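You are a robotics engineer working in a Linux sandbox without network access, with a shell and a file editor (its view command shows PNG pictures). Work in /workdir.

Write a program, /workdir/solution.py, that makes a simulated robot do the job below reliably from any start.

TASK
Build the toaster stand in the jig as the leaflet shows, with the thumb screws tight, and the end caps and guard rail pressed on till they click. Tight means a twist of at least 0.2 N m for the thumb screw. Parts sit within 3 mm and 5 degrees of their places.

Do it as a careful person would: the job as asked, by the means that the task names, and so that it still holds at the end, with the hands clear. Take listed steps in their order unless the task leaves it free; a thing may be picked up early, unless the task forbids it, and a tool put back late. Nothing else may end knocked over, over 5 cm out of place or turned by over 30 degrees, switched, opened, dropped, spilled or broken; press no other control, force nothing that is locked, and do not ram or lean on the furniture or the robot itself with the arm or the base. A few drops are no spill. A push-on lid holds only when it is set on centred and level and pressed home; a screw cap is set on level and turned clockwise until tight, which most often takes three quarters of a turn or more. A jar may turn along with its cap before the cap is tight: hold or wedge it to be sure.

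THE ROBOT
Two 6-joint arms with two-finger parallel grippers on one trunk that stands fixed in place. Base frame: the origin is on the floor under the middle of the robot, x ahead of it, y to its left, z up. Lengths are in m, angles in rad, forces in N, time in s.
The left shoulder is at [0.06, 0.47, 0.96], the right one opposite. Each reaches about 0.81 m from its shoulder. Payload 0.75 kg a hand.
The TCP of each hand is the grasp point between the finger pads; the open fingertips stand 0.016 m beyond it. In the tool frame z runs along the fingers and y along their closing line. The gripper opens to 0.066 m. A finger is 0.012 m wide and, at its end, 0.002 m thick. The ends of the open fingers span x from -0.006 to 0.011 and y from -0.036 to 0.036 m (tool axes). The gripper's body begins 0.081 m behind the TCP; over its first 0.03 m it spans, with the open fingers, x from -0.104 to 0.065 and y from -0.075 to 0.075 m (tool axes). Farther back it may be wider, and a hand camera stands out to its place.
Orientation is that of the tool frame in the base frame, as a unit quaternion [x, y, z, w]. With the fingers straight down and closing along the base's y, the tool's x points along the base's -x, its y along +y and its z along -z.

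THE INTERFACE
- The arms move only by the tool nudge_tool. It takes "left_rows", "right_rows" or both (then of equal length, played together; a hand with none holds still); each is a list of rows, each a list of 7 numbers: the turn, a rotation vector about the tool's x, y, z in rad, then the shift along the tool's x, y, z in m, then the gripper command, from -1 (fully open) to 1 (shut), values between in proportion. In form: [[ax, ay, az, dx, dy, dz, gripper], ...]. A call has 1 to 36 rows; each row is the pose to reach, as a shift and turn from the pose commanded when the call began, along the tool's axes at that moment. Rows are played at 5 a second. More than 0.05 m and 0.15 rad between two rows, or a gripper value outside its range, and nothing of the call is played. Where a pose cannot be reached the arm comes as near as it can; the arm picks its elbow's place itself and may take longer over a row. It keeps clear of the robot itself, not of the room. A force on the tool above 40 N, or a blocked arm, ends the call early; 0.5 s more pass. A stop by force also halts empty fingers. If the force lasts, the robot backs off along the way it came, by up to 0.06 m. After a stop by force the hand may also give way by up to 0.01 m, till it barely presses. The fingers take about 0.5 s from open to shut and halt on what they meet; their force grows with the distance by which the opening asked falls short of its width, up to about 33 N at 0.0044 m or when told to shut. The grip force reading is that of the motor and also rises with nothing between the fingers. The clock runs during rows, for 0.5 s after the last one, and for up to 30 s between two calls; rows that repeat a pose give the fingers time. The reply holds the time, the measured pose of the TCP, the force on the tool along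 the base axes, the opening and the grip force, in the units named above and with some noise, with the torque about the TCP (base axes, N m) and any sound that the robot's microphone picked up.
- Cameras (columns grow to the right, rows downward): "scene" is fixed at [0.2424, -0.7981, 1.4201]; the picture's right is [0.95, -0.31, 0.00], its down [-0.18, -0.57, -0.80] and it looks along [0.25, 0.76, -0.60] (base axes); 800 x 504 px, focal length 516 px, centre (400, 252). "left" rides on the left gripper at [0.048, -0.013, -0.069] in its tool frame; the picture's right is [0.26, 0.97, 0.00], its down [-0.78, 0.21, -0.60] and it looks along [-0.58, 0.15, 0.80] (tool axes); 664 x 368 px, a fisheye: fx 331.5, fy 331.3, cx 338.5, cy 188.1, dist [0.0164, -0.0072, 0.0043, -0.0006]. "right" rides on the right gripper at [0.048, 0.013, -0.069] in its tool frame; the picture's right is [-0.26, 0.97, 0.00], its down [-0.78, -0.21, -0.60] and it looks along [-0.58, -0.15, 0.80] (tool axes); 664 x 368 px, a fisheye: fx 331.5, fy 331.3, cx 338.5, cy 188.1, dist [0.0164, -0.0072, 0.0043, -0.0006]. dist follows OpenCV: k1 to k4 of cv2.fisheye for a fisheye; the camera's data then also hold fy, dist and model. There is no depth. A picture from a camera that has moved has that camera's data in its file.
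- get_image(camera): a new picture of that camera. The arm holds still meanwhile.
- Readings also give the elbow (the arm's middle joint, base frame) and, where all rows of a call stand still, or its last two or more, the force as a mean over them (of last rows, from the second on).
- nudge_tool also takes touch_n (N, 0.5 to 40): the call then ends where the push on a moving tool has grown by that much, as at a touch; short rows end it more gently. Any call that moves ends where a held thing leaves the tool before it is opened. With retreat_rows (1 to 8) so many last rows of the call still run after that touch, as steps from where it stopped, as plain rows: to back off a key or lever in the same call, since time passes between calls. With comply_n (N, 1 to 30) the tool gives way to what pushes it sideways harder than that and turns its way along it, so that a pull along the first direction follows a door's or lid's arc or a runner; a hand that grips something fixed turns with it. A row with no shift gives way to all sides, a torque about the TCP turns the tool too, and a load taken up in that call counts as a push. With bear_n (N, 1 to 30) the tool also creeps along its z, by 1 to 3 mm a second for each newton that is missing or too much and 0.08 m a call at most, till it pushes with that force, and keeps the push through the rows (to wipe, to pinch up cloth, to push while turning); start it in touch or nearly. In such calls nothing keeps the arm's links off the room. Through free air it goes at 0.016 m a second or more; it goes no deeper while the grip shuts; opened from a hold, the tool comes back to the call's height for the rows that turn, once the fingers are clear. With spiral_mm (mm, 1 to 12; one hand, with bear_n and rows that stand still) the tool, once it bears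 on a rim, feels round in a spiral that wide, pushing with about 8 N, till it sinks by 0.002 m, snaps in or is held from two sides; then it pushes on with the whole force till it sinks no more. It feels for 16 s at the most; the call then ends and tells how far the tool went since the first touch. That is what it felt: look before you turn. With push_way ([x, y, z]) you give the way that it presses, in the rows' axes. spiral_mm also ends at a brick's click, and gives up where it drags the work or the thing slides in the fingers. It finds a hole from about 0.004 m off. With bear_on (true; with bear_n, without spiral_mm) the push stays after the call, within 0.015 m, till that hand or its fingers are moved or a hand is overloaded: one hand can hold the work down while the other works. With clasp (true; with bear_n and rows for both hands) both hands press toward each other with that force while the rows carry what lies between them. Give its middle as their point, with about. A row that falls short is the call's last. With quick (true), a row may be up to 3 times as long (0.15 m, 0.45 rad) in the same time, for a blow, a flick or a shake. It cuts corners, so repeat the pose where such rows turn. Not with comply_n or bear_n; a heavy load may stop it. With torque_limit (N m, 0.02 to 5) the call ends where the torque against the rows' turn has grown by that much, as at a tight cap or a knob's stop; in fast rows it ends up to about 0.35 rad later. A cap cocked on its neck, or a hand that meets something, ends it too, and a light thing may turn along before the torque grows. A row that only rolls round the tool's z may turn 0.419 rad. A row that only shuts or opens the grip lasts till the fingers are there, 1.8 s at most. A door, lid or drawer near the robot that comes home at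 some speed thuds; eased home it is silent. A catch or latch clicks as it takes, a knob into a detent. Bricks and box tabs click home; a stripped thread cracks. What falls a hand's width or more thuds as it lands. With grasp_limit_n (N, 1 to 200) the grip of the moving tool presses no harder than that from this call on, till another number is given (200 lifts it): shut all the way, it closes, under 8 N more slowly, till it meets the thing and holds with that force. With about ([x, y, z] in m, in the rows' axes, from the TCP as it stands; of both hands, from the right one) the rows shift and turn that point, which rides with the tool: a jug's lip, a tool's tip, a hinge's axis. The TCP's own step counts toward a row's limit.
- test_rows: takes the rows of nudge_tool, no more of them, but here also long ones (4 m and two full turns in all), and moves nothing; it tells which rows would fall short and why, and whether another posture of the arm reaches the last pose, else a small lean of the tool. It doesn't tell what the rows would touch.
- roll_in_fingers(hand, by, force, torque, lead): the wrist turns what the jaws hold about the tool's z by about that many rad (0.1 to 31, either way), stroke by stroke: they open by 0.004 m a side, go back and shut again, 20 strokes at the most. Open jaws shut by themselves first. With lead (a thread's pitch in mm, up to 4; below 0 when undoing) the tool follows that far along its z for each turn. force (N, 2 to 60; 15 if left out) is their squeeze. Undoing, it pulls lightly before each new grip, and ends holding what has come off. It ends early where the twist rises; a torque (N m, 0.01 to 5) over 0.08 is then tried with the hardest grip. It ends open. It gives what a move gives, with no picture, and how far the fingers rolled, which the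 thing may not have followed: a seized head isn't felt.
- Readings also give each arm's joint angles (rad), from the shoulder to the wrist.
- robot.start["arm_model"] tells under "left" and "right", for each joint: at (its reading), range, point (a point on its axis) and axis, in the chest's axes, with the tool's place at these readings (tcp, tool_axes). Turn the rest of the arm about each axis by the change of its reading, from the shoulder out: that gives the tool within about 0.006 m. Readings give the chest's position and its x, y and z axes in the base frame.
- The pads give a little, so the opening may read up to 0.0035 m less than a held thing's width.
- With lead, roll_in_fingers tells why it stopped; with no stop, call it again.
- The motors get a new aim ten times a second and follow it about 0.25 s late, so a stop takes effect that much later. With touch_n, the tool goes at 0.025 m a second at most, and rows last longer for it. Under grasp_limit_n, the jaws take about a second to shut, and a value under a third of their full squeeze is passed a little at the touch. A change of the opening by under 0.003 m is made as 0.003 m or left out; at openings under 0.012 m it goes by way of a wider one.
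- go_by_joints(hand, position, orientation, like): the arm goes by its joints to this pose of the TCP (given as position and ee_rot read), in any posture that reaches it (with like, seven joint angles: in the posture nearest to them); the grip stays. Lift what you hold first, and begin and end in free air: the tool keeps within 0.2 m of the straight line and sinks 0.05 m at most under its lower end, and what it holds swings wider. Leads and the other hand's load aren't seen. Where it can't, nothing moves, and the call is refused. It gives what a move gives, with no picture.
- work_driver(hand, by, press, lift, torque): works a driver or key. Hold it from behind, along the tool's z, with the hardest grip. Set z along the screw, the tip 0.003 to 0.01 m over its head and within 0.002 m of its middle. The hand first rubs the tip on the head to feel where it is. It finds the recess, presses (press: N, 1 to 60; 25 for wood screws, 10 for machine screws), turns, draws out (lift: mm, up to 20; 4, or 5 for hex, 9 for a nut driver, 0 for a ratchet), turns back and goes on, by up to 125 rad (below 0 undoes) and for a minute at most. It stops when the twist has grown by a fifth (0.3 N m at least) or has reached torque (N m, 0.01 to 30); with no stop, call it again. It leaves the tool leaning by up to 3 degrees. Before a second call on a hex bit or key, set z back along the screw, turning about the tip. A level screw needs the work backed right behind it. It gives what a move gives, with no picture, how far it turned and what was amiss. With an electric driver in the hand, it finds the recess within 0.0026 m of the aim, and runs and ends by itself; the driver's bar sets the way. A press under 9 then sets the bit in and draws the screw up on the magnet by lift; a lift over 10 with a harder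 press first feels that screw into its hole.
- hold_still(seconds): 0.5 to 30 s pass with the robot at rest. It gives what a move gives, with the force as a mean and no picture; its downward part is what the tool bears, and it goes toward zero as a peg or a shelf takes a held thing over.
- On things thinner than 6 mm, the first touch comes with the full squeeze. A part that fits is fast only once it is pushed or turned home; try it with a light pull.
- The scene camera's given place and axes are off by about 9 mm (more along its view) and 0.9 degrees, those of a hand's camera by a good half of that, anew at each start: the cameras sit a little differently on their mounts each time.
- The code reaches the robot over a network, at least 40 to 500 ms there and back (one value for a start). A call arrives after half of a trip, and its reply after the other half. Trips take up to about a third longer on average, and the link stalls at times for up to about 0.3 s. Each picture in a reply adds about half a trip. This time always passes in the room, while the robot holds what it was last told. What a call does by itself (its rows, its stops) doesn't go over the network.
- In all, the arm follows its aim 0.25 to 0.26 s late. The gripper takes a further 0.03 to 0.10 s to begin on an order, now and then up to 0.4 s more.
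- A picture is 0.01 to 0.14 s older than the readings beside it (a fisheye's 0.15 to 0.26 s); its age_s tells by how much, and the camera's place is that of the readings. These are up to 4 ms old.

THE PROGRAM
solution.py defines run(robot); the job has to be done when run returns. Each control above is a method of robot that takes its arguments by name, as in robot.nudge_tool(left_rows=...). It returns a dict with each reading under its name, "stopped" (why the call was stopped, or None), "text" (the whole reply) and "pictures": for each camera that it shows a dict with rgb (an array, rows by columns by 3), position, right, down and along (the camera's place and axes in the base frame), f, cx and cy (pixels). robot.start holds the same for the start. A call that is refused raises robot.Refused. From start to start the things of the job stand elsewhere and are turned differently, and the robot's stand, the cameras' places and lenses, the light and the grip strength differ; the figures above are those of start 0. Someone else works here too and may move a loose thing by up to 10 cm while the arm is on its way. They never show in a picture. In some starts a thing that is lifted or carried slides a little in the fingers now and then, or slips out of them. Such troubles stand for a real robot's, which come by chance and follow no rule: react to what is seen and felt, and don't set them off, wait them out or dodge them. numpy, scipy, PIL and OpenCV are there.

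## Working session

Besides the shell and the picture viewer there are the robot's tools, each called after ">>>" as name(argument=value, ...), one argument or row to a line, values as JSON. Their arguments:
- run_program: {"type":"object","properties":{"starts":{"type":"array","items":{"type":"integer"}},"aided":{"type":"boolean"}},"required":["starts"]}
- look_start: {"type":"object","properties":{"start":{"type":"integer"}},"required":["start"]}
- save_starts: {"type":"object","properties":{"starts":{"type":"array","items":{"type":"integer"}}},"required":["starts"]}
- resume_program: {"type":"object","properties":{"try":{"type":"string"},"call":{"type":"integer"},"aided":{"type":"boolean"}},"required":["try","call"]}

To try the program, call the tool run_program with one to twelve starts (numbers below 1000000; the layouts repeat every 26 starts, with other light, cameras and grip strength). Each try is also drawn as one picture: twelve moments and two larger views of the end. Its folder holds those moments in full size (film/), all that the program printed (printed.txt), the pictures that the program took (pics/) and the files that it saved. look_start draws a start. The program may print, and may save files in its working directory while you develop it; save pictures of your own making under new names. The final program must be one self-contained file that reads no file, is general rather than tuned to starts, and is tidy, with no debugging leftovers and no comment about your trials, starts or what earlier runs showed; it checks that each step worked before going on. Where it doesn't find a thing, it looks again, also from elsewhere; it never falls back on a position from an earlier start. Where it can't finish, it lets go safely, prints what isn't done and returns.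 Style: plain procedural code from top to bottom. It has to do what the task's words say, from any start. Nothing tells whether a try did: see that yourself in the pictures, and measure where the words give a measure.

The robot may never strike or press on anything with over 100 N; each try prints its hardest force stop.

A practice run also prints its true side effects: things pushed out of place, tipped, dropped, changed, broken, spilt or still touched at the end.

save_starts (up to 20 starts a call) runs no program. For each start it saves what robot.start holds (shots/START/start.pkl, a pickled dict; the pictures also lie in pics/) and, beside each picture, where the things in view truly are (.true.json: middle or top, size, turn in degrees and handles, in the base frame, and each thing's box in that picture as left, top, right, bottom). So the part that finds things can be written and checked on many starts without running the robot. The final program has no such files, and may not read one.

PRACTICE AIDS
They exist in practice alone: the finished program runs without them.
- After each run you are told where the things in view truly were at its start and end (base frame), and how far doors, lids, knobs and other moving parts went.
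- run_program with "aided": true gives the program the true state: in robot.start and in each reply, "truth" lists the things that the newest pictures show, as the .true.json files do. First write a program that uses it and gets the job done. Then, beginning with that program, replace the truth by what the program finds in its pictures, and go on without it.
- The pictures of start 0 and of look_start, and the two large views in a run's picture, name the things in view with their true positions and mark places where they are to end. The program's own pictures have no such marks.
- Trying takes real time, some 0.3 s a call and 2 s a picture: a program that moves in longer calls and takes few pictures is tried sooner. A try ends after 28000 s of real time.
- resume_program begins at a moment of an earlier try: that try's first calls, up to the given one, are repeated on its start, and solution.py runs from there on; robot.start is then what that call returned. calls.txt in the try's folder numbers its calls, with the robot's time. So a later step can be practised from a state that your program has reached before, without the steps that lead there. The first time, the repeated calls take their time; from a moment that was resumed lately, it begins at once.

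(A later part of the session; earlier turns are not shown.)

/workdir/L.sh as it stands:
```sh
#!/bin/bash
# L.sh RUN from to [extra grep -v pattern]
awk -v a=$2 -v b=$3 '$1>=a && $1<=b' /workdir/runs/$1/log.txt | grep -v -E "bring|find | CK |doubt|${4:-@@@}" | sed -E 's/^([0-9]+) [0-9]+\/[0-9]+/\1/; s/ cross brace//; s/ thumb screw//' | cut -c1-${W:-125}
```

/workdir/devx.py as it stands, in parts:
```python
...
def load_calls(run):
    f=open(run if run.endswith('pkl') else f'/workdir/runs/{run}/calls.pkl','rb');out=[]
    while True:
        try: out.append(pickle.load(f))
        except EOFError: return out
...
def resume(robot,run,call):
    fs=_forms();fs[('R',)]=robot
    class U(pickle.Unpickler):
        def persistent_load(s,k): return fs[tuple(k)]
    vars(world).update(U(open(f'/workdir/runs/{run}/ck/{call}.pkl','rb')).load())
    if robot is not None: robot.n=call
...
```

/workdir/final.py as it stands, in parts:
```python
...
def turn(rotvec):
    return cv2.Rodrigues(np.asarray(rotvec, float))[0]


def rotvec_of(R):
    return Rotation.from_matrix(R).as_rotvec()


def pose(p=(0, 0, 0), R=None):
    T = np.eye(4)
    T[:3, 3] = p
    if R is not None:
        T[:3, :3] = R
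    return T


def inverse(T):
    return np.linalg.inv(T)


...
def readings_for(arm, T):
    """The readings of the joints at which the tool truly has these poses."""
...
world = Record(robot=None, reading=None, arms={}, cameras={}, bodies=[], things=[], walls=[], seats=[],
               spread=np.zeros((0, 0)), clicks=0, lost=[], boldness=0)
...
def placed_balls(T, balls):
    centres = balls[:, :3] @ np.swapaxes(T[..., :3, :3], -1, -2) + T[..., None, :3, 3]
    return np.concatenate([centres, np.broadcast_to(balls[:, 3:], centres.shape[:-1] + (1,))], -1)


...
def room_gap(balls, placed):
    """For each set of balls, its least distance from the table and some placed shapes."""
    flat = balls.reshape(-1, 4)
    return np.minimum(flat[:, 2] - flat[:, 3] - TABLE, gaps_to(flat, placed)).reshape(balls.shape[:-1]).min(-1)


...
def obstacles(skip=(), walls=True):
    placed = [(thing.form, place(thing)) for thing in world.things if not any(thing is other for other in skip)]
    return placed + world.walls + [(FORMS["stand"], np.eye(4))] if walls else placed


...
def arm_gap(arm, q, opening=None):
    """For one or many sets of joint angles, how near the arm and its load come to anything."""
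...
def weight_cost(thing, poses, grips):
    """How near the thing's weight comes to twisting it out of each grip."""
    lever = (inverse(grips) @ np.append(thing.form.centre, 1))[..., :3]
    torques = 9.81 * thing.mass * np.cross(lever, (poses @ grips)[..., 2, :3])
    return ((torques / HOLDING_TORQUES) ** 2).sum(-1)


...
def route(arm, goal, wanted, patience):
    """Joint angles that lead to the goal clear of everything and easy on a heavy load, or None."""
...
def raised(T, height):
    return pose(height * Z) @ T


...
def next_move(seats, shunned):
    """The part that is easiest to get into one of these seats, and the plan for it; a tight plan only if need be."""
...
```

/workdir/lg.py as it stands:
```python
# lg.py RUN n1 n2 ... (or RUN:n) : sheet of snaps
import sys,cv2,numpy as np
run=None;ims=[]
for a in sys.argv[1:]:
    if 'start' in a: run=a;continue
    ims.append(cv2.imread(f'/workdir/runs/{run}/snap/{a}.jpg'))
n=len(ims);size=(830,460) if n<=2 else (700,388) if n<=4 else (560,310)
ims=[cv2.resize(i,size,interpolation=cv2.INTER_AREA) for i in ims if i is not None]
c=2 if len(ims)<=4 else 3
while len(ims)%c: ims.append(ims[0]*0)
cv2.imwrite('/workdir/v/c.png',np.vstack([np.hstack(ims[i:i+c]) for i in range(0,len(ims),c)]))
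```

```bash
cd /workdir && ./L.sh 034_start93 268 395 'view' | cut -c1-140; ./L.sh 034_start89 345 400 'view' | cut -c1-140;
```

```text
270 where 0.86 453.0 stray 0.86 452.0 [-0.0 -1.4 -0.1 0.4 0.8 0.7]
270 PLAN shelf 6 hand over 9.90 l t20 az0 m9 [-97   0  24] -> r t33 az18 m9 [-83 -35   9]  0
272 before shelf 6 (0.80 456) 
275 before shelf 6 (0.79 466) 
277 shut 14.7 of 14.6
280 lifted 14.7
281 held 0.82 431.0 [-0.0 0.0 0.0 0.0 -0.0 0.0] op 14.7
281 PLAN shelf 6 hand over 9.41 l t66 az-67 m5 [-97   0  25] -> r t30 az25 m9 [-83 -35   9]  0
286 held far 0.59 790.0 [-3.1 -0.3 8.5 3.4 3.8 -1.0]
286 held 0.40 653.0 [0.2 -0.3 -0.1 -0.3 -0.2 0.3] op 14.7
289 held far 0.52 1123.0 [-3.1 -0.4 8.5 3.3 4.1 -0.6]
289 held 0.37 1053.0 [0.2 -0.3 -0.1 -0.3 -0.2 0.3] op 14.7
291 held far 0.47 1604.0 [-3.0 -0.5 8.0 3.0 4.4 -0.1]
291 held 0.38 1496.0 [0.2 -0.3 -0.1 -0.3 -0.2 0.3] op 14.7
293 held far 0.41 1889.0 [-4.0 -2.5 7.2 6.6 3.3 3.0]
293 held 0.38 1841.0 [0.2 -0.3 -0.1 -0.3 -0.2 0.3] op 14.7
293 TROUBLE it has shifted in the fingers
293 PLAN shelf 6 hand over 8.29 l t70 az-103 m5 [-97   0  25] -> r t42 az22 m9 [-83 -35   9]  0
297 follow up jig 5 0.53 0.54
297 held far 0.45 907.0 [9.4 -0.5 7.9 -0.3 22.5 3.2]
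297 held 0.36 993.0 [0.2 -0.3 -0.1 -0.3 -0.2 0.3] op 15.7
299 held far 0.37 1228.0 [12.1 1.5 -4.0 1.0 13.0 2.6]
299 held 0.34 1408.0 [0.2 -0.3 -0.1 -0.3 -0.2 0.3] op 16.3
302 follow up jig 5 0.56 0.71
302 held far 0.38 1777.0 [-5.3 -2.4 9.2 3.5 2.5 3.6]
302 held 0.34 1879.0 [0.2 -0.3 -0.1 -0.3 -0.2 0.3] op 15.4
304 held far 0.37 2033.0 [13.2 -0.3 3.1 1.5 22.1 4.6]
304 held 0.35 2393.0 [0.2 -0.3 -0.1 -0.3 -0.2 0.3] op 15.4
304 TROUBLE it has shifted in the fingers
304 PLAN shelf 6 hand over 8.06 l t59 az-108 m5 [-97   0  25] -> r t40 az24 m9 [-83 -35   9]  0
308 held far 0.48 898.0 [-11.2 -0.3 14.3 -0.8 -3.5 0.3]
308 held 0.44 962.0 [0.2 -0.3 -0.1 -0.3 -0.2 0.3] op 15.0
310 held far 0.41 1168.0 [-10.8 -1.5 5.4 2.2 -8.5 -0.3]
310 held 0.40 1442.0 [0.2 -0.3 -0.1 -0.3 -0.2 0.3] op 15.0
312 held far 0.42 1541.0 [-5.0 -6.6 12.5 6.5 7.2 6.4]
312 held 0.39 1933.0 [0.2 -0.3 -0.1 -0.3 -0.2 0.3] op 15.0
314 held far 0.40 2114.0 [6.0 0.2 -0.8 -0.4 9.0 2.1]
314 held 0.37 2220.0 [0.2 -0.3 -0.1 -0.3 -0.2 0.3] op 16.5
314 TROUBLE it has shifted in the fingers
314 PLAN shelf 6 hand over 7.62 l t57 az-113 m5 [-97   0  25] -> r t43 az19 m9 [-83 -35   9]  0
318 held far 0.54 880.0 [-11.8 -2.9 13.4 -0.4 -1.9 -0.5]
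318 held 0.35 863.0 [0.2 -0.3 -0.1 -0.3 -0.2 0.3] op 14.7
320 held far 0.62 1407.0 [-12.0 -3.1 13.1 0.0 -2.6 -1.9]
320 held 0.35 1176.0 [0.2 -0.3 -0.1 -0.3 -0.2 0.3] op 14.7
322 held far 0.69 1921.0 [-11.7 -2.9 13.3 0.1 -2.7 -0.8]
322 held 0.35 1490.0 [0.2 -0.3 -0.1 -0.3 -0.2 0.3] op 14.7
324 before shelf 6 (0.87 435) 
326 before shelf 6 (0.86 398) 
330 shut 16.3 of 18.0
334 held 0.85 351.0 [-0.0 0.0 0.0 -0.0 -0.0 0.0] op 16.2
334 PLAN shelf 6 direct 2.88 r t41 az19 m5 [-92 -36   8] -> r t89 az-1 m9 [-92 -36   8] shelf 0
339 held 0.85 740.0 [0.3 -2.6 0.9 -0.5 -0.8 -1.8] op 16.6
348 sink 6.00 is 5.63 2.04 16.3
349 sink -2.00 is 2.26 0.14 16.5
350 sink -3.00 is 2.45 0.35 16.5
352 where 0.75 779.0 stray 0.86 810.0 [-0.2 -0.4 -0.0 -0.5 0.9 2.4]
357 where 0.88 951.0 stray 0.88 951.0 [-0.3 -0.2 0.1 -0.2 0.1 1.2]
357 PLAN screw 20 direct 0.70 r t31 az109 m9 [ 0  0 28] -> r t30 az60 m9 [ 0  0 28] back right 0
360 before screw 20 (0.83 77) 
362 before screw 20 (0.82 90) 
365 shut 23.8 of 25.2
367 tray 0.77 252.0 0.77 
369 tray 0.78 273.0 0.78 
370 lifted 23.8
371 held 0.76 127.0 [-0.0 0.1 0.0 -0.1 0.0 0.2] op 23.8
371 PLAN screw 20 direct 0.52 r t29 az108 m5 [ 1 -3 29] -> r t33 az76 m9 [ 1 -3 29] back right 0
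375 held far 0.71 140.0 [-1.2 1.9 1.6 1.0 3.2 -2.7]
375 held 0.71 151.0 [0.5 3.3 -0.2 -1.4 -0.7 2.6] op 23.8
378 sink 6.00 is 8.49 2.23 23.8
379 sink 3.00 is 8.45 2.36 23.8
381 where 0.71 129.0 stray 0.74 112.0 [-4.3 1.3 1.6 4.1 3.1 -0.5]
387 where 0.48 103.0 stray 0.53 126.0 [-10.9 5.0 5.4 -0.7 4.3 7.6]
389 where 0.48 135.0 stray 0.54 183.0 [16.8 -29.7 -114.0 -8.9 3.7 6.7]
391 where 0.45 166.0 stray 0.53 186.0 [20.2 -42.4 -119.5 -5.2 0.4 -2.1]
391 TROUBLE it is not in its seat
345 where 0.83 439.0 stray 0.83 438.0 [0.4 -0.1 -0.0 0.0 -0.4 0.3]
345 PLAN shelf 6 hand over 9.96 l t15 az-2 m9 [-97  -1  23] -> r t33 az47 m9 [-84 -27   9]  0
347 before shelf 6 (0.72 499) 
349 before shelf 6 (0.73 516) 
351 shut 14.6 of 14.6
353 lifted 14.6
354 held 0.81 388.0 [-0.0 0.0 -0.0 0.0 0.0 -0.0] op 14.6
354 PLAN shelf 6 hand over 10.11 l t65 az-76 m5 [-97   0  23] -> r t40 az50 m9 [-84 -33   9]  0
359 held 0.78 853.0 [0.2 0.2 0.2 0.1 -0.2 -0.2] op 14.6
362 before shelf 6 (0.87 468) 
364 before shelf 6 (0.84 500) 
368 shut 15.4 of 18.0
372 held 0.78 249.0 [0.0 0.0 -0.0 0.1 -0.0 0.1] op 14.9
372 PLAN shelf 6 direct 2.82 r t39 az51 m5 [-82 -34   8] -> r t88 az15 m9 [-82 -34   8] shelf 0
376 held far 0.70 685.0 [-0.0 0.0 0.3 -0.1 1.0 1.5]
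376 held 0.69 685.0 [1.8 0.2 -1.2 1.1 -1.3 3.7] op 14.9
378 sink 6.00 is 6.19 0.57 14.9
379 sink -2.00 is 2.29 1.19 14.9
380 sink -3.00 is 2.82 2.52 14.9
382 where 0.71 682.0 stray 0.71 682.0 [-0.1 -0.6 0.0 -0.3 1.2 1.8]
387 where 0.79 916.0 stray 0.80 915.0 [-0.0 -0.1 0.1 0.1 -0.2 0.7]
387 PLAN screw 22 direct 0.67 r t40 az110 m9 [-1 -1 28] -> r t40 az75 m9 [-1 -1 28] back right 0
389 before screw 22 (0.85 71) 
391 before screw 22 (0.84 87) 
393 shut 24.0 of 25.2
395 tray 0.84 228.0 0.84 
397 tray 0.85 229.0 0.85 
398 lifted 24.0
399 held 0.83 112.0 [0.0 0.0 -0.0 0.1 -0.0 -0.4] op 24.0
399 PLAN screw 22 direct 0.49 r t40 az110 m5 [-2 -1 27] -> r t40 az75 m9 [-2 -1 27] back right 0
```

```bash
cd /workdir && ls runs/034_start93/snap | sort -n | awk '$1+0>=275 && $1+0<=395' | tr '\n' ' '; python lg.py 034_start93 281 286 289 297 304 322
```

```text
275.jpg 281.jpg 286.jpg 289.jpg 291.jpg 293.jpg 297.jpg 299.jpg 302.jpg 304.jpg 308.jpg 310.jpg 312.jpg 314.jpg 318.jpg 320.jpg 322.jpg 324.jpg 326.jpg 334.jpg 339.jpg 342.jpg 357.jpg 360.jpg 362.jpg 367.jpg 369.jpg 371.jpg 375.jpg 391.jpg 
```

View /workdir/v/c.png

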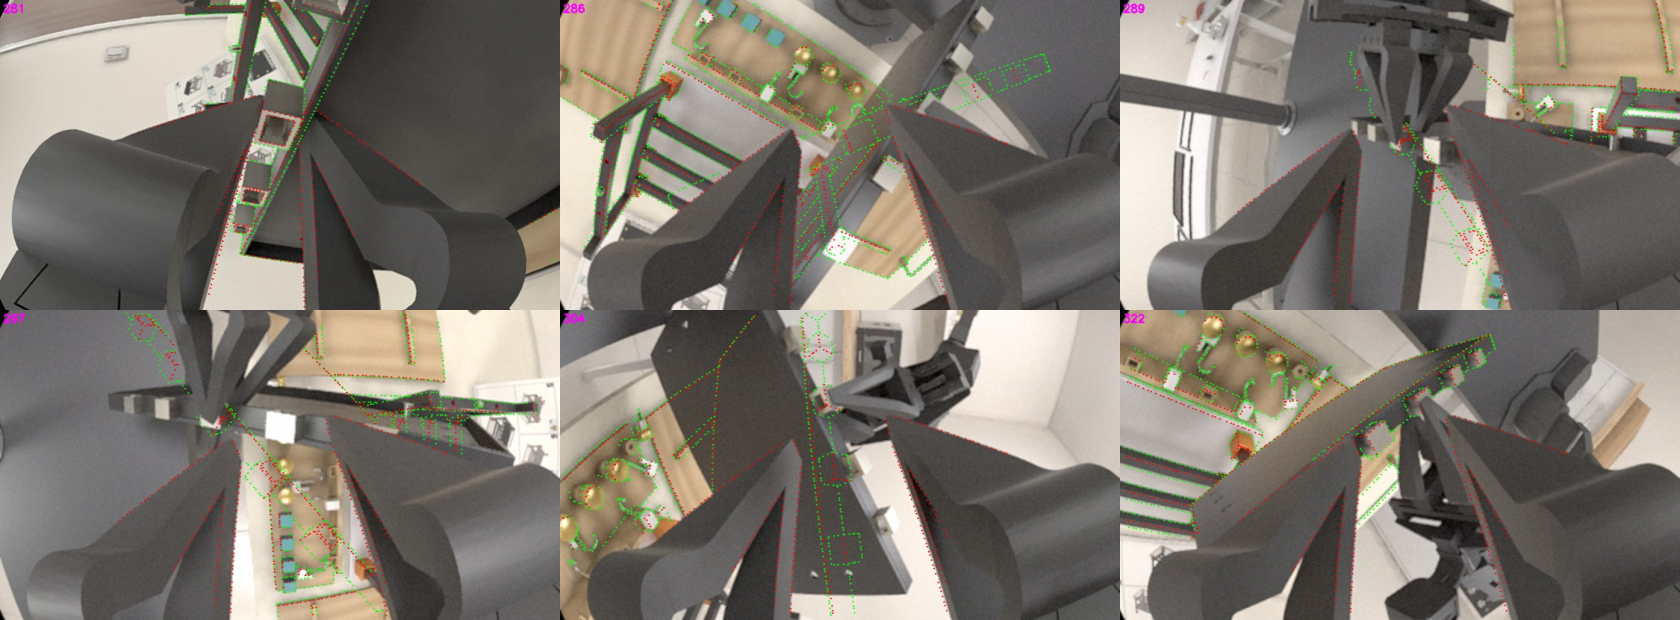

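```bash
cd /workdir && cat src/f_plan.py src/g_move.py
```

```text
# ---------------------------------------------------------------- keeping clear

FAR, HEAVY = 0.04, 0.15
HOLDING_TORQUES = np.array([0.5, 0.2, 0.4])


def finger_balls():
    """Balls (x, y, z, radius) that fill the finger on the side of +y, with its tip at y = 0."""
    balls, z = [], 15.0
    while z > -78:
        back, front, inner, outer = (np.interp(-z, (-16, 37, 50, 81), values) for values in (
            (-1.5, -18.6, -23, -25), (9.4, 19.8, 29.5, 24), (0, 5.3, 6, 6), (2.1, 24, 28, 34)))
        r = (outer - inner) / 2
        balls += [(x, inner + r, z, r) for x in np.linspace(back + r, front - r, 4 if z > 5 else 3)]
        z -= max(3, 1.3 * r)
    return np.array(balls) * MM


def body_balls(sign):
    balls = [(x, y, -96, 16) for x in (-15, 15) for y in np.linspace(-60, 60, 7)]
    balls += [(x, y, z, 17) for x in (-89, -68) for y in (-8, 8) for z in (-101, -120)]
    balls += [(-45, 0, -120, 24), (0, 0, -135, 38), (0, 0, -170, 38), (0, 0, -205, 42)]
    balls += [(54, 14 * sign, -77, 17), (40, 14 * sign, -95, 14)]
    return np.array(balls, float) * MM


FINGER_BALLS = finger_balls()


def hand_balls(arm, opening):
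    finger = FINGER_BALLS + (0, opening / 2, 0, 0)
    return np.vstack([finger, finger * (1, -1, 1, 1), body_balls(arm.sign)])


def placed_balls(T, balls):
    centres = balls[:, :3] @ np.swapaxes(T[..., :3, :3], -1, -2) + T[..., None, :3, 3]
    return np.concatenate([centres, np.broadcast_to(balls[:, 3:], centres.shape[:-1] + (1,))], -1)


def link_balls(links):
    share = np.linspace(0, 0.85, 6)[:, None]
    fore = links.elbow[..., None, :] + share * (links.wrist - links.elbow)[..., None, :]
    return np.concatenate([fore, np.full(fore.shape[:-1] + (1,), 0.042)], -1)


def gaps_to(balls, placed):
    """Distance of each ball from the nearest of some placed shapes, up to FAR."""
    centres, radii = np.ascontiguousarray(balls[:, :3].T, np.float32), balls[:, 3].astype(np.float32)
    gaps = np.full(len(balls), FAR, np.float32)
    if not len(balls):
        return gaps
    low, high = centres.min(1) - radii.max() - FAR, centres.max(1) + radii.max() + FAR
    for form, T in placed:
        middle, half = carry(T, (form.low + form.high) / 2), (form.high - form.low) / 2
        if (np.abs(middle - (low + high) / 2) > (high - low) / 2 + np.abs(T[:3, :3]) @ half).any():
            continue
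        local = T[:3, :3].T.astype(np.float32) @ (centres - T[:3, 3:].astype(np.float32))
        x, y, z = (np.abs(local[k] - float(form.low[k] + half[k])) - float(half[k]) for k in range(3))
        near = np.nonzero(np.maximum(np.maximum(x, y), z) < radii + gaps)[0]
        if len(near):
            rounding = form.boxes[:, 6:]
            x, y, z = (np.abs(local[k, near] - form.boxes[:, k, None]) - form.boxes[:, 3 + k, None] for k in range(3))
            flat = box_gap(x + rounding, y + rounding) - rounding
            gaps[near] = np.minimum(gaps[near], box_gap(flat, z).min(0) - radii[near])
    return gaps


def box_gap(a, b):
    """Distance from a corner, given the distances beyond its two sides."""
    return np.sqrt(np.maximum(a, 0) ** 2 + np.maximum(b, 0) ** 2) + np.minimum(np.maximum(a, b), 0)


def gap_to(balls, form, T):
    return gaps_to(balls, [(form, T)])


def room_gap(balls, placed):
    """For each set of balls, its least distance from the table and some placed shapes."""
    flat = balls.reshape(-1, 4)
    return np.minimum(flat[:, 2] - flat[:, 3] - TABLE, gaps_to(flat, placed)).reshape(balls.shape[:-1]).min(-1)


def ball_gap(balls, others):
    """For each set of balls, its least distance from some other balls."""
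    flat = balls.reshape(-1, 4)
    gaps = np.full(len(flat), FAR)
    low, high = (others[:, :3] - others[:, 3:]).min(0) - FAR, (others[:, :3] + others[:, 3:]).max(0) + FAR
    near = ((flat[:, :3] + flat[:, 3:] > low) & (flat[:, :3] - flat[:, 3:] < high)).all(1)
    if near.any():
        gaps[near] = (cdist(flat[near, :3], others[:, :3]) - others[:, 3]).min(1) - flat[near, 3]
    return np.minimum(gaps.reshape(balls.shape[:-1]).min(-1), FAR)


def obstacles(skip=(), walls=True):
    placed = [(thing.form, place(thing)) for thing in world.things if not any(thing is other for other in skip)]
    return placed + world.walls + [(FORMS["stand"], np.eye(4))] if walls else placed


def arm_balls(arm, links, opening):
    return np.concatenate([placed_balls(links.tool, hand_balls(arm, opening)), link_balls(links)], -2)


def gap_between(arm, q):
    """For one or many sets of joint angles, how near the arm comes to the other one."""
    other = other_arm(arm)
    return ball_gap(arm_balls(arm, true_links(arm, q), 0.05), arm_balls(other, true_links(other), 0.05))


def arm_gap(arm, q, opening=None):
    """For one or many sets of joint angles, how near the arm and its load come to anything."""
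    links, other = true_links(arm, q), other_arm(arm)
    balls = arm_balls(arm, links, arm.opening if opening is None else opening)
    if arm.held:
        balls = np.concatenate([balls, placed_balls(links.tool @ arm.held.pose, arm.held.form.balls)], -2)
    gap = room_gap(balls, obstacles([arm.held]))
    others = arm_balls(other, true_links(other), other.opening) + (0, 0, 0, 0.008)
    gap = np.minimum(gap, ball_gap(balls, np.vstack([others[:2 * len(FINGER_BALLS):5], others[2 * len(FINGER_BALLS):]])))
    return np.minimum(gap, links.tool[..., 0, 3] - 0.18)


def weight_cost(thing, poses, grips):
    """How near the thing's weight comes to twisting it out of each grip."""
    lever = (inverse(grips) @ np.append(thing.form.centre, 1))[..., :3]
    torques = 9.81 * thing.mass * np.cross(lever, (poses @ grips)[..., 2, :3])
    return ((torques / HOLDING_TORQUES) ** 2).sum(-1)


def least_bend(mass):
    """With the elbow straighter than this, friction and a load together read as a force that stops the arm."""
    return 4.4 * mass - 0.6


def joint_span(a, b):
    return np.linalg.norm((a - b) * (0.6, 0.5, 0.35, 0.15, 0.2, 0.13), axis=-1)


def joint_line(a, b, pitch):
    return a + np.linspace(0, 1, int(joint_span(a, b) / pitch) + 2)[1:, None] * (b - a)


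def waypoints(arm, goal, count):
    """Joint angles strewn round both ends of a way and between them, the later ones farther; a heavy load leans little."""
    share = np.clip(RANDOM.uniform(-0.7, 1.7, (count, 1)), 0, 1)
    load = pose(carry(arm.held.pose, arm.held.form.centre)) if arm.held else np.eye(4)
    poses = true_links(arm, arm.q + share * (goal - arm.q)).tool @ load
    size = np.linspace(0.5, 1, count)[:, None] * np.maximum(RANDOM.uniform(-0.3, 1, (count, 5)), 0)
    poses[:, :3, 3] += 0.15 * size[:, :1] * RANDOM.normal(size=(count, 3)) * (1, 1, 0.5) + size[:, 1:3] @ [-0.3 * X, 0.4 * Z]
    turns = RANDOM.normal(size=(count, 3)) * (size[:, 3:] @ [(0.6, 0.6, 0), 1.3 * Z])
    if load_of(arm) > HEAVY:
        ends = true_links(arm, np.array([arm.q, goal])).tool[:, 2, :3]
        turns[:, :2] = 0.3 * turns[:, :2] + np.cross(np.einsum("nij,nj->ni", poses[:, :3, :3], unit((1 - share) * ends[0] + share * ends[1])), Z)[:, :2]
    for part in ((1, 1, 0), Z):
        poses[:, :3, :3] = Rotation.from_rotvec(turns * part).as_matrix() @ poses[:, :3, :3]
    return np.clip(readings_for(arm, poses @ inverse(load)), LOW + 0.1, HIGH - 0.1)


def shortened(corners, is_clear):
    """A way with its corners cut where there is room."""
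    for attempt in range(30):
        if attempt % 10 == 0:
            for k in reversed(range(1, len(corners) - 1)):
                if is_clear(corners[k - 1], corners[k + 1]):
                    del corners[k]
        elif attempt < 20 and len(corners) > 2:
            i, k = np.sort(RANDOM.choice(len(corners) - 1, 2, replace=False))
            a, b = (corners[n] + RANDOM.random() * (corners[n + 1] - corners[n]) for n in (i, k))
            if is_clear(a, b):
                corners[i + 1:k + 1] = [a, b]
    return corners


def burdens(arm, q):
    """How much a load twists in the grip and how much it strains the arm."""
    twist = weight_cost(arm.held, chain(arm, q, arm.shoulder).tool @ arm.held.pose, inverse(arm.held.pose))
    return np.column_stack([twist / 0.3, (least_bend(arm.held.mass) - q[:, 2]) / 0.05])


def route(arm, goal, wanted, patience):
    """Joint angles that lead to the goal clear of everything and easy on a heavy load, or None."""
    start = arm.q
    ends = arm_gap(arm, np.array([start, goal]))
    bearable = 1 + np.maximum(burdens(arm, np.array([start, goal])).max(0), 0) if load_of(arm) > HEAVY else None

    def is_free(q):
        needed = np.minimum(ends[0] + 4 * wanted * joint_span(q, start), ends[1] + 4 * wanted * joint_span(q, goal)) - 3 * MM
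        free = arm_gap(arm, q) >= np.minimum(needed, wanted)
        return free if bearable is None else free & (burdens(arm, q) < bearable).all(1)

    def is_clear(a, b):
        line = joint_line(a, b, 0.012)
        return (len(line) < 8 or is_free(line[2::5]).all()) and is_free(line).all()

    def grow(tree, target):
        """Stretch a tree of ways toward a target as far as there is room; True if it gets there."""
        way = tree[np.argmin(joint_span(np.array([way[-1] for way in tree]), target))]
        line = joint_line(way[-1], target, 0.012)
        for part in np.array_split(line, len(line) // 8 + 1):
            free = np.cumprod(is_free(part)).sum()
            if free:
                tree.append(way + [part[free - 1]])
            if free < len(part):
                return False
        return True

    if is_clear(start, goal):
        return [goal]
    trees = [[[start]], [[goal]]]
    for targets in np.array_split(waypoints(arm, goal, patience), patience // 40):
        for target in targets[is_free(targets)]:
            for first, second in (trees, trees[::-1]):
                size = len(first)
                grow(first, target)
                if len(first) > size and grow(second, first[-1][-1]):
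                    return shortened(trees[0][-1] + trees[1][-1][-2::-1], is_clear)[1:]
    return None


# ---------------------------------------------------------------- moving
# A joint sags under weight and trails its aim by a band of friction; the aims allow for both.

SAG = np.array([0, 2.4, 2.5, 12, 4, 0]) * 1e-3
SOFTNESS = np.array([10, 5, 6, 30, 15, 30]) * 1e-3
BAND, BAND_PER_WEIGHT = np.array([2, 4.5, 6, 2.5, 3, 2.8]) * 1e-3, np.array([0, 1.2, 0, 0, 0, 0]) * 1e-3


class Trouble(Exception):
    """A step has not gone as planned."""


def grip_for(opening):
    return float(np.clip(1 - opening / 0.033, -1, 1))


def torques_from(links, force, point):
    return (np.cross(point[..., None, :] - links.points, force[..., None, :]) * links.axes).sum(-1)


def sag_and_band(arm, q):
    links = chain(arm, q, arm.shoulder)
    own = weight_torques(links, 0.0)
    load = 0 * own
    if arm.held:
        middle = (links.tool @ arm.held.pose @ np.append(arm.held.form.centre, 1))[..., :3]
        load = torques_from(links, -9.81 * load_of(arm) * Z, middle)
    return SAG * own + SOFTNESS * load, BAND + BAND_PER_WEIGHT * np.abs(own + load)


def aims_for(arm, path):
    sags, bands = sag_and_band(arm, np.vstack([arm.q, path]))
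    lead, before, aims = np.clip(arm.aim + sags[0] - arm.q, -bands[0], bands[0]), arm.q, []
    for q, sag, band in zip(path, sags[1:], bands[1:]):
        lead, before = np.clip(lead + 25 * (q - before), -band, band), q
        aims.append(q - sag + lead)
    return np.array(aims)


def paced(arm, corners, speed=1.0, wary=False):
    """Joint angles row by row along straight pieces, starting and ending gently; if wary, slower near things."""
    fine = np.vstack([corners[0]] + [joint_line(a, b, 0.002) for a, b in zip(corners, corners[1:])])
    if wary:
        speed = speed * np.clip(np.repeat(arm_gap(arm, fine[1::8]), 8)[:len(fine) - 1] / FAR, 0.3, 1)
    tools = chain(arm, fine, arm.shoulder).tool
    shifts = np.linalg.norm(np.diff(tools[:, :3, 3], axis=0), axis=1)
    turns = np.linalg.norm(rotvec_of(tools[1:, :3, :3] @ np.swapaxes(tools[:-1, :3, :3], 1, 2)), axis=1)
    effort = np.maximum.reduce([shifts / 0.04, turns / 0.11, np.abs(np.diff(fine, axis=0)).max(1) / 0.18]) / speed
    effort = np.concatenate([[0], np.cumsum(effort + 1e-9)])
    pace = np.ones(int(effort[-1]) + 2)
    pace[[0, -1]] = 0.5
    at = np.cumsum(pace) / pace.sum() * effort[-1]
    return np.column_stack([np.interp(at, effort, joint) for joint in fine.T])


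def rows_to(arm, aims, quick):
    """Rows for the first aims that fit into one call, and the aims that are left; long steps are halved."""
    aims, most = np.vstack([arm.aim, aims]), 2.5 if quick else 1
    for _ in range(6):
        tools = chain(arm, aims, arm.shoulder).tool
        steps = inverse(tools[:-1]) @ tools[1:]
        long = np.linalg.norm(steps[:, :3, 3], axis=1) > 0.048 * most
        long |= np.linalg.norm(rotvec_of(steps[:, :3, :3]), axis=1) > 0.135 * most
        if not long.any():
            break
        at = np.nonzero(long)[0]
        aims = np.insert(aims, at + 1, (aims[at] + aims[at + 1]) / 2, 0)
    local = inverse(tools[0]) @ tools[1:37]
    rows = np.column_stack([rotvec_of(local[:, :3, :3]), local[:, :3, 3], np.full(len(local), arm.grip)])
    rows = rows[np.cumsum(np.linalg.norm(rows[:, :3], axis=1) > 2.2) == 0]
    return rows, aims[1:len(rows) + 1], aims[len(rows) + 1:]


def play(arm, aims, free=True, **options):
    """Send the aims. After a move through free air, where the joints came to rest shows what the aim truly is."""
    for _ in range(20):
        rows, sent, aims = rows_to(arm, aims, options.get("quick"))
        expected = arm.q
        for aim, sag, band in zip(sent, *sag_and_band(arm, sent)):
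            expected = np.clip(expected, aim + sag - band, aim + sag + band)
        try:
            reply = world.robot.nudge_tool(**{arm.name + "_rows": rows.tolist()}, **options)
        except world.robot.Refused as refusal:
            raise Trouble(f"a move was refused: {refusal}") from None
        take_reading(reply)
        world.clicks += any(line.startswith("heard") and ("snap" in line or "click" in line) for line in reply["text"].splitlines())
        arm.aim = arm.q.copy() if reply["stopped"] else sent[-1]
        if reply["stopped"]:
            break
        if not len(aims):
            arm.aim = arm.aim + 0.6 * free * (arm.q - expected)
            break
    for each in world.arms.values():
        if each.held and (each.opening < 0.3 * each.width - MM or each is arm and "left the tool" in str(reply["stopped"])):
            forget(each.held)
            each.held = None
            raise Trouble("it has slipped out of the fingers")
    return reply


def follow(arm, path, **options):
    aims = aims_for(arm, np.array(path))
    return play(arm, np.vstack([aims, aims[-1]]), **options)


def straight(A, B, pitch=0.004):
    """Poses on the straight way from one to another."""
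    step = step_between(A, B)
    count = int(max(norm(step[3:]), 0.15 * norm(step[:3])) / pitch) + 1
    return np.array([moved(A, step * (k + 1) / count) for k in range(count)])


def glide(arm, *poses, speed=0.4, start=None, **options):
    """Move the tool in straight lines through the poses; False if the move was stopped."""
    corners = [arm.pose if start is None else start, *poses]
    path = [paced(arm, readings_for(arm, [A, *straight(A, B)]), speed) for A, B in zip(corners, poses)]
    return not follow(arm, np.vstack(path), **options)["stopped"]


def set_grip(arm, grip):
    arm.grip = grip
    play(arm, np.array([arm.aim]), free=False)


def off_target(arm, target, points, way):
    """How far some points of the tool are from where the target wants them: across a way at most, and along it."""
    miss = carry(arm.pose, points) - carry(target, points)
    along = miss @ way
    return np.linalg.norm(miss - along[:, None] * way, axis=1).max(), along.mean()


def bring(arm, target, points, way, tolerance, tries=4):
    """Come to a pose along a way, again and again until some points of the tool are near enough to their places."""
    for attempt in range(tries):
        run_up = [shifted(target, -0.004 * way)] if attempt or abs(off_target(arm, target, points, way)[1]) < 0.003 else []
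        if not glide(arm, *run_up, target):
            return False
        across, along = off_target(arm, target, points, way)
        trace("bring", across / MM, along / MM)  #D
        if across < tolerance * (1 + 0.2 * attempt) and abs(along) < 2 * MM:
            break
    return True


def travel(arm, q, tries=((0.025, 400),)):
    """Go to these joint angles clear of everything; each try names the room wanted and the patience in planning."""
    for wanted, patience in tries:
        corners = route(arm, q, wanted, patience)
        if corners is not None:
            return not follow(arm, paced(arm, [arm.q, *corners], 1 - load_of(arm), wary=True))["stopped"]
    trace("no route")  #D
    return False
```

```bash
cd /workdir && cat > t44.py <<'EOF'
# t44.py RUN ck a b : replay rows of calls a..b, with held thing's lean, gap, twist
import sys
exec(open('/workdir/final.py').read());exec(open('/workdir/devx.py').read())
def trace(*a): pass
run,ck,a,b=sys.argv[1],*map(int,sys.argv[2:5])
resume(None,run,ck);C=load_calls(run)
arm=[x for x in world.arms.values() if x.held][0];n=arm.name
for i in range(a,b+1):
    k,kw,r=C[i];p=C[i-1][2]
    if n+'_rows' not in kw: print(i,k,list(kw),'op',r[n+'_opening']);continue
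    T0=pose(p[n+'_position'],Rotation.from_quat(p[n+'_ee_rot']).as_matrix());rows=np.array(kw[n+'_rows'])
    print(i,len(rows),'rows t',round(r['time']-p['time'],1),'op',r[n+'_opening'],'F',r[n+'_force'],'T',r[n+'_wrist_torque'],r['stopped'])
    last=T0
    for row in rows[::2]:
        T=T0@pose(row[3:6],turn(row[:3]));S=T@arm.held.pose
        gap=room_gap(placed_balls(S,arm.held.form.balls),obstacles([arm.held]))
        print('   ',(T[:3,3]*1000).astype(int),'g in shelf',S[2,:3].round(2),'gap %.0f'%(gap*1000),'w %.2f'%weight_cost(arm.held,S,inverse(arm.held.pose)),'step',(rotvec_of(last[:3,:3].T@T[:3,:3])/2).round(2));last=T
EOF
python t44.py 034_start93 281 282 286; python t44.py 034_start89 354 355 357 | head -30
```

```text
Traceback (most recent call last):
  File "/workdir/t44.py", line 11, in <module>
    T0=pose(p[n+'_position'],Rotation.from_quat(p[n+'_ee_rot']).as_matrix());rows=np.array(kw[n+'_rows'])
            ~^^^^^^^^^^^^^^^
KeyError: 'left_position'
Traceback (most recent call last):
  File "/workdir/t44.py", line 11, in <module>
    T0=pose(p[n+'_position'],Rotation.from_quat(p[n+'_ee_rot']).as_matrix());rows=np.array(kw[n+'_rows'])
            ~^^^^^^^^^^^^^^^
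KeyError: 'left_position'
```

```bash
cd /workdir && python - <<'EOF'
s=open('t44.py').read()
s=s.replace("k,kw,r=C[i];p=C[i-1][2]","k,kw,r=C[i];p=[c[2] for c in C[max(i-6,0):i] if n+'_position' in c[2]][-1]").replace("print(i,k,list(kw),'op',r[n+'_opening'])","print(i,k,list(kw),'op',r.get(n+'_opening'))")
open('t44.py','w').write(s)
EOF
python t44.py 034_start93 281 282 286; python t44.py 034_start89 354 355 357 | head -30
```

```text
282 36 rows t 8.9 op 0.0147 F [-8.5, 9.1, -5.1] T [-0.04, 0.16, 0.32] None
    [422 199 970] g in shelf [-0.89 -0.01  0.46] gap 30 w 0.06 step [-0.    0.01 -0.  ]
    [397 176 987] g in shelf [-0.88 -0.02  0.47] gap 40 w 0.06 step [0.   0.02 0.01]
    [ 368  154 1005] g in shelf [-0.88 -0.02  0.48] gap 36 w 0.07 step [0.   0.02 0.02]
    [ 346  140 1020] g in shelf [-0.88 -0.03  0.48] gap 18 w 0.07 step [0.   0.02 0.01]
    [ 330  131 1029] g in shelf [-0.88 -0.04  0.48] gap 12 w 0.07 step [0.   0.01 0.01]
    [ 313  123 1040] g in shelf [-0.88 -0.04  0.48] gap 20 w 0.07 step [0.   0.01 0.01]
    [ 287  113 1057] g in shelf [-0.88 -0.06  0.48] gap 34 w 0.08 step [0.01 0.01 0.01]
    [ 255  104 1078] g in shelf [-0.88 -0.08  0.47] gap 40 w 0.08 step [0.01 0.01 0.02]
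    [ 223   97 1100] g in shelf [-0.89 -0.1   0.45] gap 40 w 0.08 step [0.02 0.01 0.01]
    [ 230   56 1084] g in shelf [-0.89 -0.11  0.45] gap 28 w 0.08 step [0.02 0.04 0.03]
    [ 233   36 1076] g in shelf [-0.89 -0.13  0.44] gap 14 w 0.08 step [0.01 0.02 0.01]
    [ 234   25 1071] g in shelf [-0.89 -0.14  0.44] gap 13 w 0.09 step [0.01 0.01 0.01]
    [ 236   14 1065] g in shelf [-0.89 -0.15  0.43] gap 23 w 0.09 step [0.01 0.01 0.01]
    [ 237    1 1058] g in shelf [-0.89 -0.16  0.42] gap 16 w 0.09 step [0.01 0.01 0.01]
    [ 245  -11 1048] g in shelf [-0.89 -0.18  0.42] gap 4 w 0.11 step [0.01 0.01 0.01]
    [ 255  -17 1043] g in shelf [-0.88 -0.19  0.43] gap 3 w 0.12 step [0.   0.   0.01]
    [ 265  -22 1038] g in shelf [-0.88 -0.2   0.43] gap 17 w 0.12 step [0.   0.   0.01]
    [ 275  -27 1032] g in shelf [-0.87 -0.21  0.44] gap 22 w 0.13 step [0.   0.   0.01]
283 8 rows t 2.4 op 0.0147 F [-8.8, 13.8, -4.2] T [-0.04, 0.29, 0.25] None
    [ 284  -29 1029] g in shelf [-0.86 -0.23  0.46] gap 35 w 0.16 step [0. 0. 0.]
    [ 285  -36 1024] g in shelf [-0.86 -0.23  0.46] gap 35 w 0.17 step [0.   0.01 0.01]
    [ 279  -45 1018] g in shelf [-0.85 -0.24  0.46] gap 30 w 0.17 step [0.01 0.01 0.01]
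    [ 275  -51 1014] g in shelf [-0.85 -0.25  0.46] gap 27 w 0.18 step [0.   0.01 0.01]
284 get_image ['camera'] op None
285 nudge_tool ['right_rows'] op 0.0147
286 get_image ['camera'] op None
355 36 rows t 9.0 op 0.0146 F [-8.9, 7.1, -5.7] T [-0.14, 0.47, -0.17] None
    [413 298 976] g in shelf [-0.89  0.05  0.45] gap 29 w 0.06 step [0.01 0.   0.  ]
    [ 412  294 1014] g in shelf [-0.91  0.04  0.42] gap 40 w 0.04 step [0.02 0.03 0.02]
    [ 405  292 1054] g in shelf [-0.92  0.03  0.4 ] gap 40 w 0.04 step [0.01 0.03 0.02]
    [ 391  291 1091] g in shelf [-0.91  0.04  0.41] gap 40 w 0.04 step [-0.    0.04  0.02]
    [ 377  255 1103] g in shelf [-0.9   0.02  0.44] gap 40 w 0.06 step [-0.01  0.03  0.03]
    [ 358  222 1115] g in shelf [-0.88  0.    0.47] gap 40 w 0.07 step [-0.01  0.03  0.03]
    [ 336  191 1129] g in shelf [-0.87 -0.02  0.5 ] gap 40 w 0.09 step [-0.01  0.03  0.03]
    [ 311  163 1143] g in shelf [-0.85 -0.04  0.52] gap 40 w 0.10 step [-0.    0.03  0.03]
    [ 284  138 1158] g in shelf [-0.84 -0.06  0.54] gap 39 w 0.12 step [-0.    0.02  0.03]
    [ 258  119 1171] g in shelf [-0.83 -0.09  0.55] gap 40 w 0.14 step [0.   0.02 0.03]
    [ 235  105 1184] g in shelf [-0.83 -0.11  0.55] gap 40 w 0.15 step [0.   0.01 0.02]
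    [ 222   93 1156] g in shelf [-0.81 -0.08  0.57] gap 40 w 0.16 step [-0.01  0.03  0.01]
    [ 216   93 1116] g in shelf [-0.8  -0.06  0.6 ] gap 40 w 0.17 step [-0.01  0.03  0.01]
    [ 208   96 1081] g in shelf [-0.79 -0.04  0.61] gap 40 w 0.17 step [-0.01  0.03  0.01]
    [ 222   90 1057] g in shelf [-0.78 -0.03  0.62] gap 40 w 0.18 step [-0.01  0.   -0.  ]
    [ 241   82 1028] g in shelf [-0.77 -0.    0.64] gap 40 w 0.19 step [-0.01  0.   -0.01]
    [ 254   78 1006] g in shelf [-0.77  0.01  0.64] gap 38 w 0.20 step [-0.01  0.   -0.01]
    [264  75 988] g in shelf [-0.76  0.03  0.65] gap 28 w 0.20 step [-0.01  0.   -0.01]
356 6 rows t 1.8 op 0.0146 F [-7.6, 9.7, -5.8] T [0.04, 0.12, -0.05] None
    [268  73 979] g in shelf [-0.74  0.02  0.67] gap 26 w 0.23 step [0.01 0.   0.01]
    [261  64 982] g in shelf [-0.76 -0.02  0.65] gap 26 w 0.21 step [0.02 0.01 0.02]
    [257  58 983] g in shelf [-0.77 -0.04  0.64] gap 27 w 0.20 step [0.01 0.   0.02]
357 get_image ['camera'] op None
```

```bash
cd /workdir && cat src/m_fasten.py
```

```text
# ---------------------------------------------------------------- screws

KNOB, KNOB_MARGIN, STROKE_STEP, PITCH, TIGHT = 0.0252, 0.006, 6 * DEG, 0.001, 0.2


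def screw_frame(seat):
    """The seat of a screw, with the base's axes as far as the shelf is level."""
    T = goal_of(seat)
    return pose(T[:3, 3], axes_from(T[:3, 2], Y))


def stroke_poses(seat, grip, angles, height):
    return np.array([screw_frame(seat) @ pose(height * Z, turn(angle * Z)) @ grip for angle in angles])


def stroke_costs(arm, tools, screw):
    """How hard it is to have the open hand at each of a row of poses on a knob."""
    gaps = room_gap(hand_at(arm, tools, np.full(len(tools), KNOB + 2 * KNOB_MARGIN)), obstacles([screw]))
    return reach_cost(arm, 0, tools, raised(tools, 0.006), backed(tools, 0.02)) + 2 * ramp(gaps, 7 * MM, 0) + 9 * (gaps < 2 * MM)


def stroke_plan(arm, seat):
    """The grip on a knob and the angles, clockwise, of the stroke that turns it fastest and with most ease."""
    angles, best = -np.arange(81) * STROKE_STEP, Record(merit=0)
    for grip, _, cost in pinches((0, 0, 21), X, -Z, KNOB / MM, range(-85, 86, 5), [7, 11]):
        tools = stroke_poses(seat, grip, angles, 0)
        costs = stroke_costs(arm, tools, seat.thing) + cost
        swings = np.abs(np.diff(readings_for(arm, tools), axis=0)).max(1)
        for first in range(60):
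            for last in range(first + 1, first + 21):
                if max(costs[first], costs[last]) > 5 or swings[last - 1] > 0.4:
                    break
                merit = (last - first) / (1 + costs[first:last + 1].max()) / (4 + 1.2 * np.maximum(swings[first:last], 0.15).sum())
                if merit > best.merit:
                    best = Record(merit=merit, arm=arm, grip=grip, angles=angles[first:last + 1])
    return best


def swing(arm, poses, grip):
    """Shut or open the fingers, then go briskly through some poses; gives the twist about the upright at the end."""
    arm.grip = grip
    aims = aims_for(arm, paced(arm, readings_for(arm, poses), 2))
    return play(arm, np.vstack([arm.aim, aims, aims[-1]]), free=grip < 1, quick=True)[arm.name + "_wrist_torque"][2]


def start_thread(arm, seat):
    """Turn a screw that has just been set in, as far as the hand comes with it."""
    axis = screw_frame(seat)
    tools = np.array([turned(arm.pose, -k * STROKE_STEP * axis[:3, 2], axis[:3, 3]) for k in range(21)])
    q = readings_for(arm, tools)
    easy = (stroke_costs(arm, tools, arm.held) < 4) & (gap_between(arm, q) > 0.02)
    count = np.cumprod(easy[1:] & (np.abs(np.diff(q, axis=0)).max(1) < 0.4)).sum()
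    if count:
        follow(arm, paced(arm, readings_for(arm, raised(tools[:count + 1], -2 * MM))), free=False)
    seat.turned = count * STROKE_STEP


def return_stroke(arm, poses):
    swing(arm, poses[::-1], grip_for(KNOB + 2 * KNOB_MARGIN))
    across, along = off_target(arm, poses[0], [PADS], poses[0][:3, 2])
    if across > 2 * MM or abs(along) > 2.5 * MM:
        approach(arm, poses[0], 0, 1.2 * MM)


def twist_borne(arm, poses):
    """The most twist that the shut fingers put on a knob, over what the same steps take with open fingers."""
    felt = []
    for grip in (arm.grip, 1.0):
        felt.append([swing(arm, poses[k:k + 2], grip) for k in range(len(poses) - 1)])
        return_stroke(arm, poses)
    trace("twists", np.array(felt) * 10)  #D
    return np.max(np.subtract(felt[1], felt[0]))


def tighten(seat):
    """Turn a screw stroke by stroke till it is down and the fingers, at their hardest grip, slip on its knob."""
    screw = seat.thing
    plan = max((stroke_plan(arm, seat) for arm in world.arms.values()), key=lambda each: each.merit)
    if not plan.merit:
        raise Trouble("it is out of reach")
    arm, twists = plan.arm, []
    trace("stroke", arm.name, plan.merit, plan.angles[[0, -1]] / DEG, np.arccos(-plan.grip[2, 2]) / DEG)  #D

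    def poses():
        return stroke_poses(seat, plan.grip, plan.angles, max(RESTING["screw"] - PITCH * seat.turned / (2 * np.pi), 0))

    if gap_between(arm, readings_for(arm, poses())).min() < FAR:
        park(other_arm(arm))
    arm.grip = grip_for(KNOB + 2 * KNOB_MARGIN)
    go_to(arm, backed(poses()[0], BACK_OFF))
    look_at(arm.name, screw)
    if not (approach(arm, poses()[0], 0.02, 1.5 * MM) and approach(arm, poses()[0], 0, 1.2 * MM)):
        let_go(arm, KNOB + 2 * KNOB_MARGIN)
        raise Trouble("the fingers do not get to its knob")
    down, twist = 2 * np.pi * RESTING["screw"] / PITCH, 0
    for last in max(seat.turned, down) + np.array([1.2, 2.5, 4, 7]):
        for _ in range(200):
            if seat.turned > last:
                break
            twists.append(swing(arm, raised(poses(), -1.5 * MM), 1.0))
            seat.turned += np.ptp(plan.angles)
            return_stroke(arm, poses())
            if len(twists) > 4 and min(twists[-2:]) > np.median(twists) + TIGHT:
                break
        trace("turned", seat.turned / 2 / np.pi, np.array(twists[-8:]) * 10, np.median(twists or [0]))  #D
        twist = twist_borne(arm, poses()[:6])
        if twist > TIGHT + 0.03:
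            break
    glide(arm, backed(arm.pose, BACK_OFF))
    unsettle_stand()
    set_place(screw, raised(goal_of(seat), 0.003), size_of(1, (0.5, 0.5, 3)), seat.base)
    for watcher, far in ((arm, 0.16), (other_arm(arm), 0.2), (arm, 0.25)):
        if go_to_see(watcher, carry(goal_of(seat), (0, 0, 0.014)), 0.1, far, [carry(goal_of(seat), (0, 0, 0.2))], 10 * DEG):
            view = look_at(watcher.name, screw)
            trace("down?", view.fits[screw.name], height_over(screw, goal_of(seat)) / MM, twist, snap(view))  #D
            if shows(view, screw) and height_over(screw, goal_of(seat)) < 1.5 * MM:
                break
    else:
        seat.turned = down * (1 - height_over(screw, goal_of(seat)) / RESTING["screw"])
        raise Trouble("it has not gone down")
    if twist < TIGHT:
        raise Trouble("it is not felt to be tight")
    seat.fast = True


# ---------------------------------------------------------------- push fits

def press(arm, point, forces):
    """Bear down on a point harder and harder till it clicks; the aims allow for the give of the joints."""
    q, clicks, height = arm.q, world.clicks, arm.pose[2, 3]
    give = SOFTNESS * torques_from(true_links(arm), Z, point)
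    for force in forces:
        aim = np.clip(aims_for(arm, q[None])[0] - force * give, LOW - 0.1, HIGH)
        reply = play(arm, np.linspace(arm.aim, aim, 4)[[1, 2, 3, 3]], free=False)
        rd(arm, "press %d sunk %.1f" % (force, (height - arm.pose[2, 3]) / MM))  #D
        if world.clicks > clicks or reply["stopped"] or arm.pose[2, 3] < height - 7 * MM:
            break
    follow(arm, [arm.q, arm.q], free=False)
    unsettle_stand()
    return world.clicks > clicks


def press_on_top(seat):
    """Press a part home with the tips of the shut fingers."""
    thing = seat.thing
    top = np.array([0, 0, thing.form.high[2]])
    azimuths = range(0, 180, 10) if seat.kind == "cap" else range(-40, 41, 10)
    tilts = range(-80, 81, 10) if seat.kind == "cap" else (-75, -65, -55, 55, 65, 75)
    tools = place(thing) @ [grip for a in azimuths for grip, _, _ in pinches(top / MM, turn(a * DEG * Z) @ X, -Z, 0, tilts, [12])]
    options = []
    for arm in world.arms.values():
        touching = tools.copy()
        for _ in range(12):
            touching[room_gap(hand_at(arm, touching, np.zeros(len(tools))), [(thing.form, place(thing))]) < 0, 2, 3] += MM
        costs = reach_cost(arm, 0, touching, raised(touching, 0.02), raised(touching, -0.03)) + RANDOM.random(len(tools))
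        costs += room_cost(arm, raised(touching, -2 * MM), np.full(len(tools), -2 * MARGINS[-1]), 0.02, obstacles([thing]))[0]
        options.append((costs.min(), arm, touching[costs.argmin()]))
    cost, arm, T = min(options, key=lambda option: option[0])
    if not np.isfinite(cost):
        raise Trouble("it is out of reach")
    arm.grip, grip = 1.0, inverse(place(thing)) @ T
    go_to(arm, raised(T, 0.02))
    look_at(arm.name, thing)
    T = place(thing) @ grip
    bring(arm, raised(T, 0.004), [PADS], -Z, 1.2 * MM, 3)
    glide(arm, raised(T, -0.003), speed=0.15, free=False)
    seat.fast = press(arm, carry(place(thing), top), (15, 22, 29, 35, 40))
    glide(arm, raised(T, 0.03), free=False)
    if not seat.fast:
        raise Trouble("it has not clicked")
```

```bash
cd /workdir && cat > t45.py <<'EOF'
# route clearance trial for the hanging shelf
import sys
exec(open('/workdir/final.py').read());exec(open('/workdir/devx.py').read())
def trace(*a): pass
for run,ck in (('034_start93',281),('034_start89',354),('034_start93',334),('034_start89',372)):
    resume(None,run,ck);arm=[x for x in world.arms.values() if x.held][0];seats=[s for s in world.seats if s.kind=='shelf']
    for rep in range(3):
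        p,th=next_move(seats,[]);T=p.to.pose if p.way!='direct' else raised(p.to.pose,.024);q=readings_for(arm,T@inverse(th.pose));out=''
        for w,n in ((.038,800),(.03,1600),(.022,2400)):
            t=time.process_time();c=route(arm,q,w,n);out+=' %.0f:%s %.0fs'%(w*1000,c and len(c),time.process_time()-t)
            if c: break
        print(run,ck,p.way,(arm_gap(arm,np.array([arm.q,q]))*1000).round(),out,flush=True)
EOF
python t45.py
```

```text
034_start93 281 hand over [31. 14.]  38:None 1s 30:6 1s
034_start93 281 hand over [ 31. -11.]  38:4 0s
034_start93 281 hand over [31. -5.]  38:3 0s
034_start89 354 hand over [32. -2.]  38:None 1s 30:6 1s
034_start89 354 hand over [32. 30.]  38:None 1s 30:4 0s
034_start89 354 hand over [ 32. -13.]  38:None 1s 30:3 3s
034_start93 334 direct [-4.  3.]  38:4 0s
034_start93 334 direct [-4.  3.]  38:4 0s
034_start93 334 direct [-4.  3.]  38:3 0s
034_start89 372 direct [31.  3.]  38:5 0s
034_start89 372 direct [31.  3.]  38:5 0s
034_start89 372 direct [31.  3.]  38:4 0s
```

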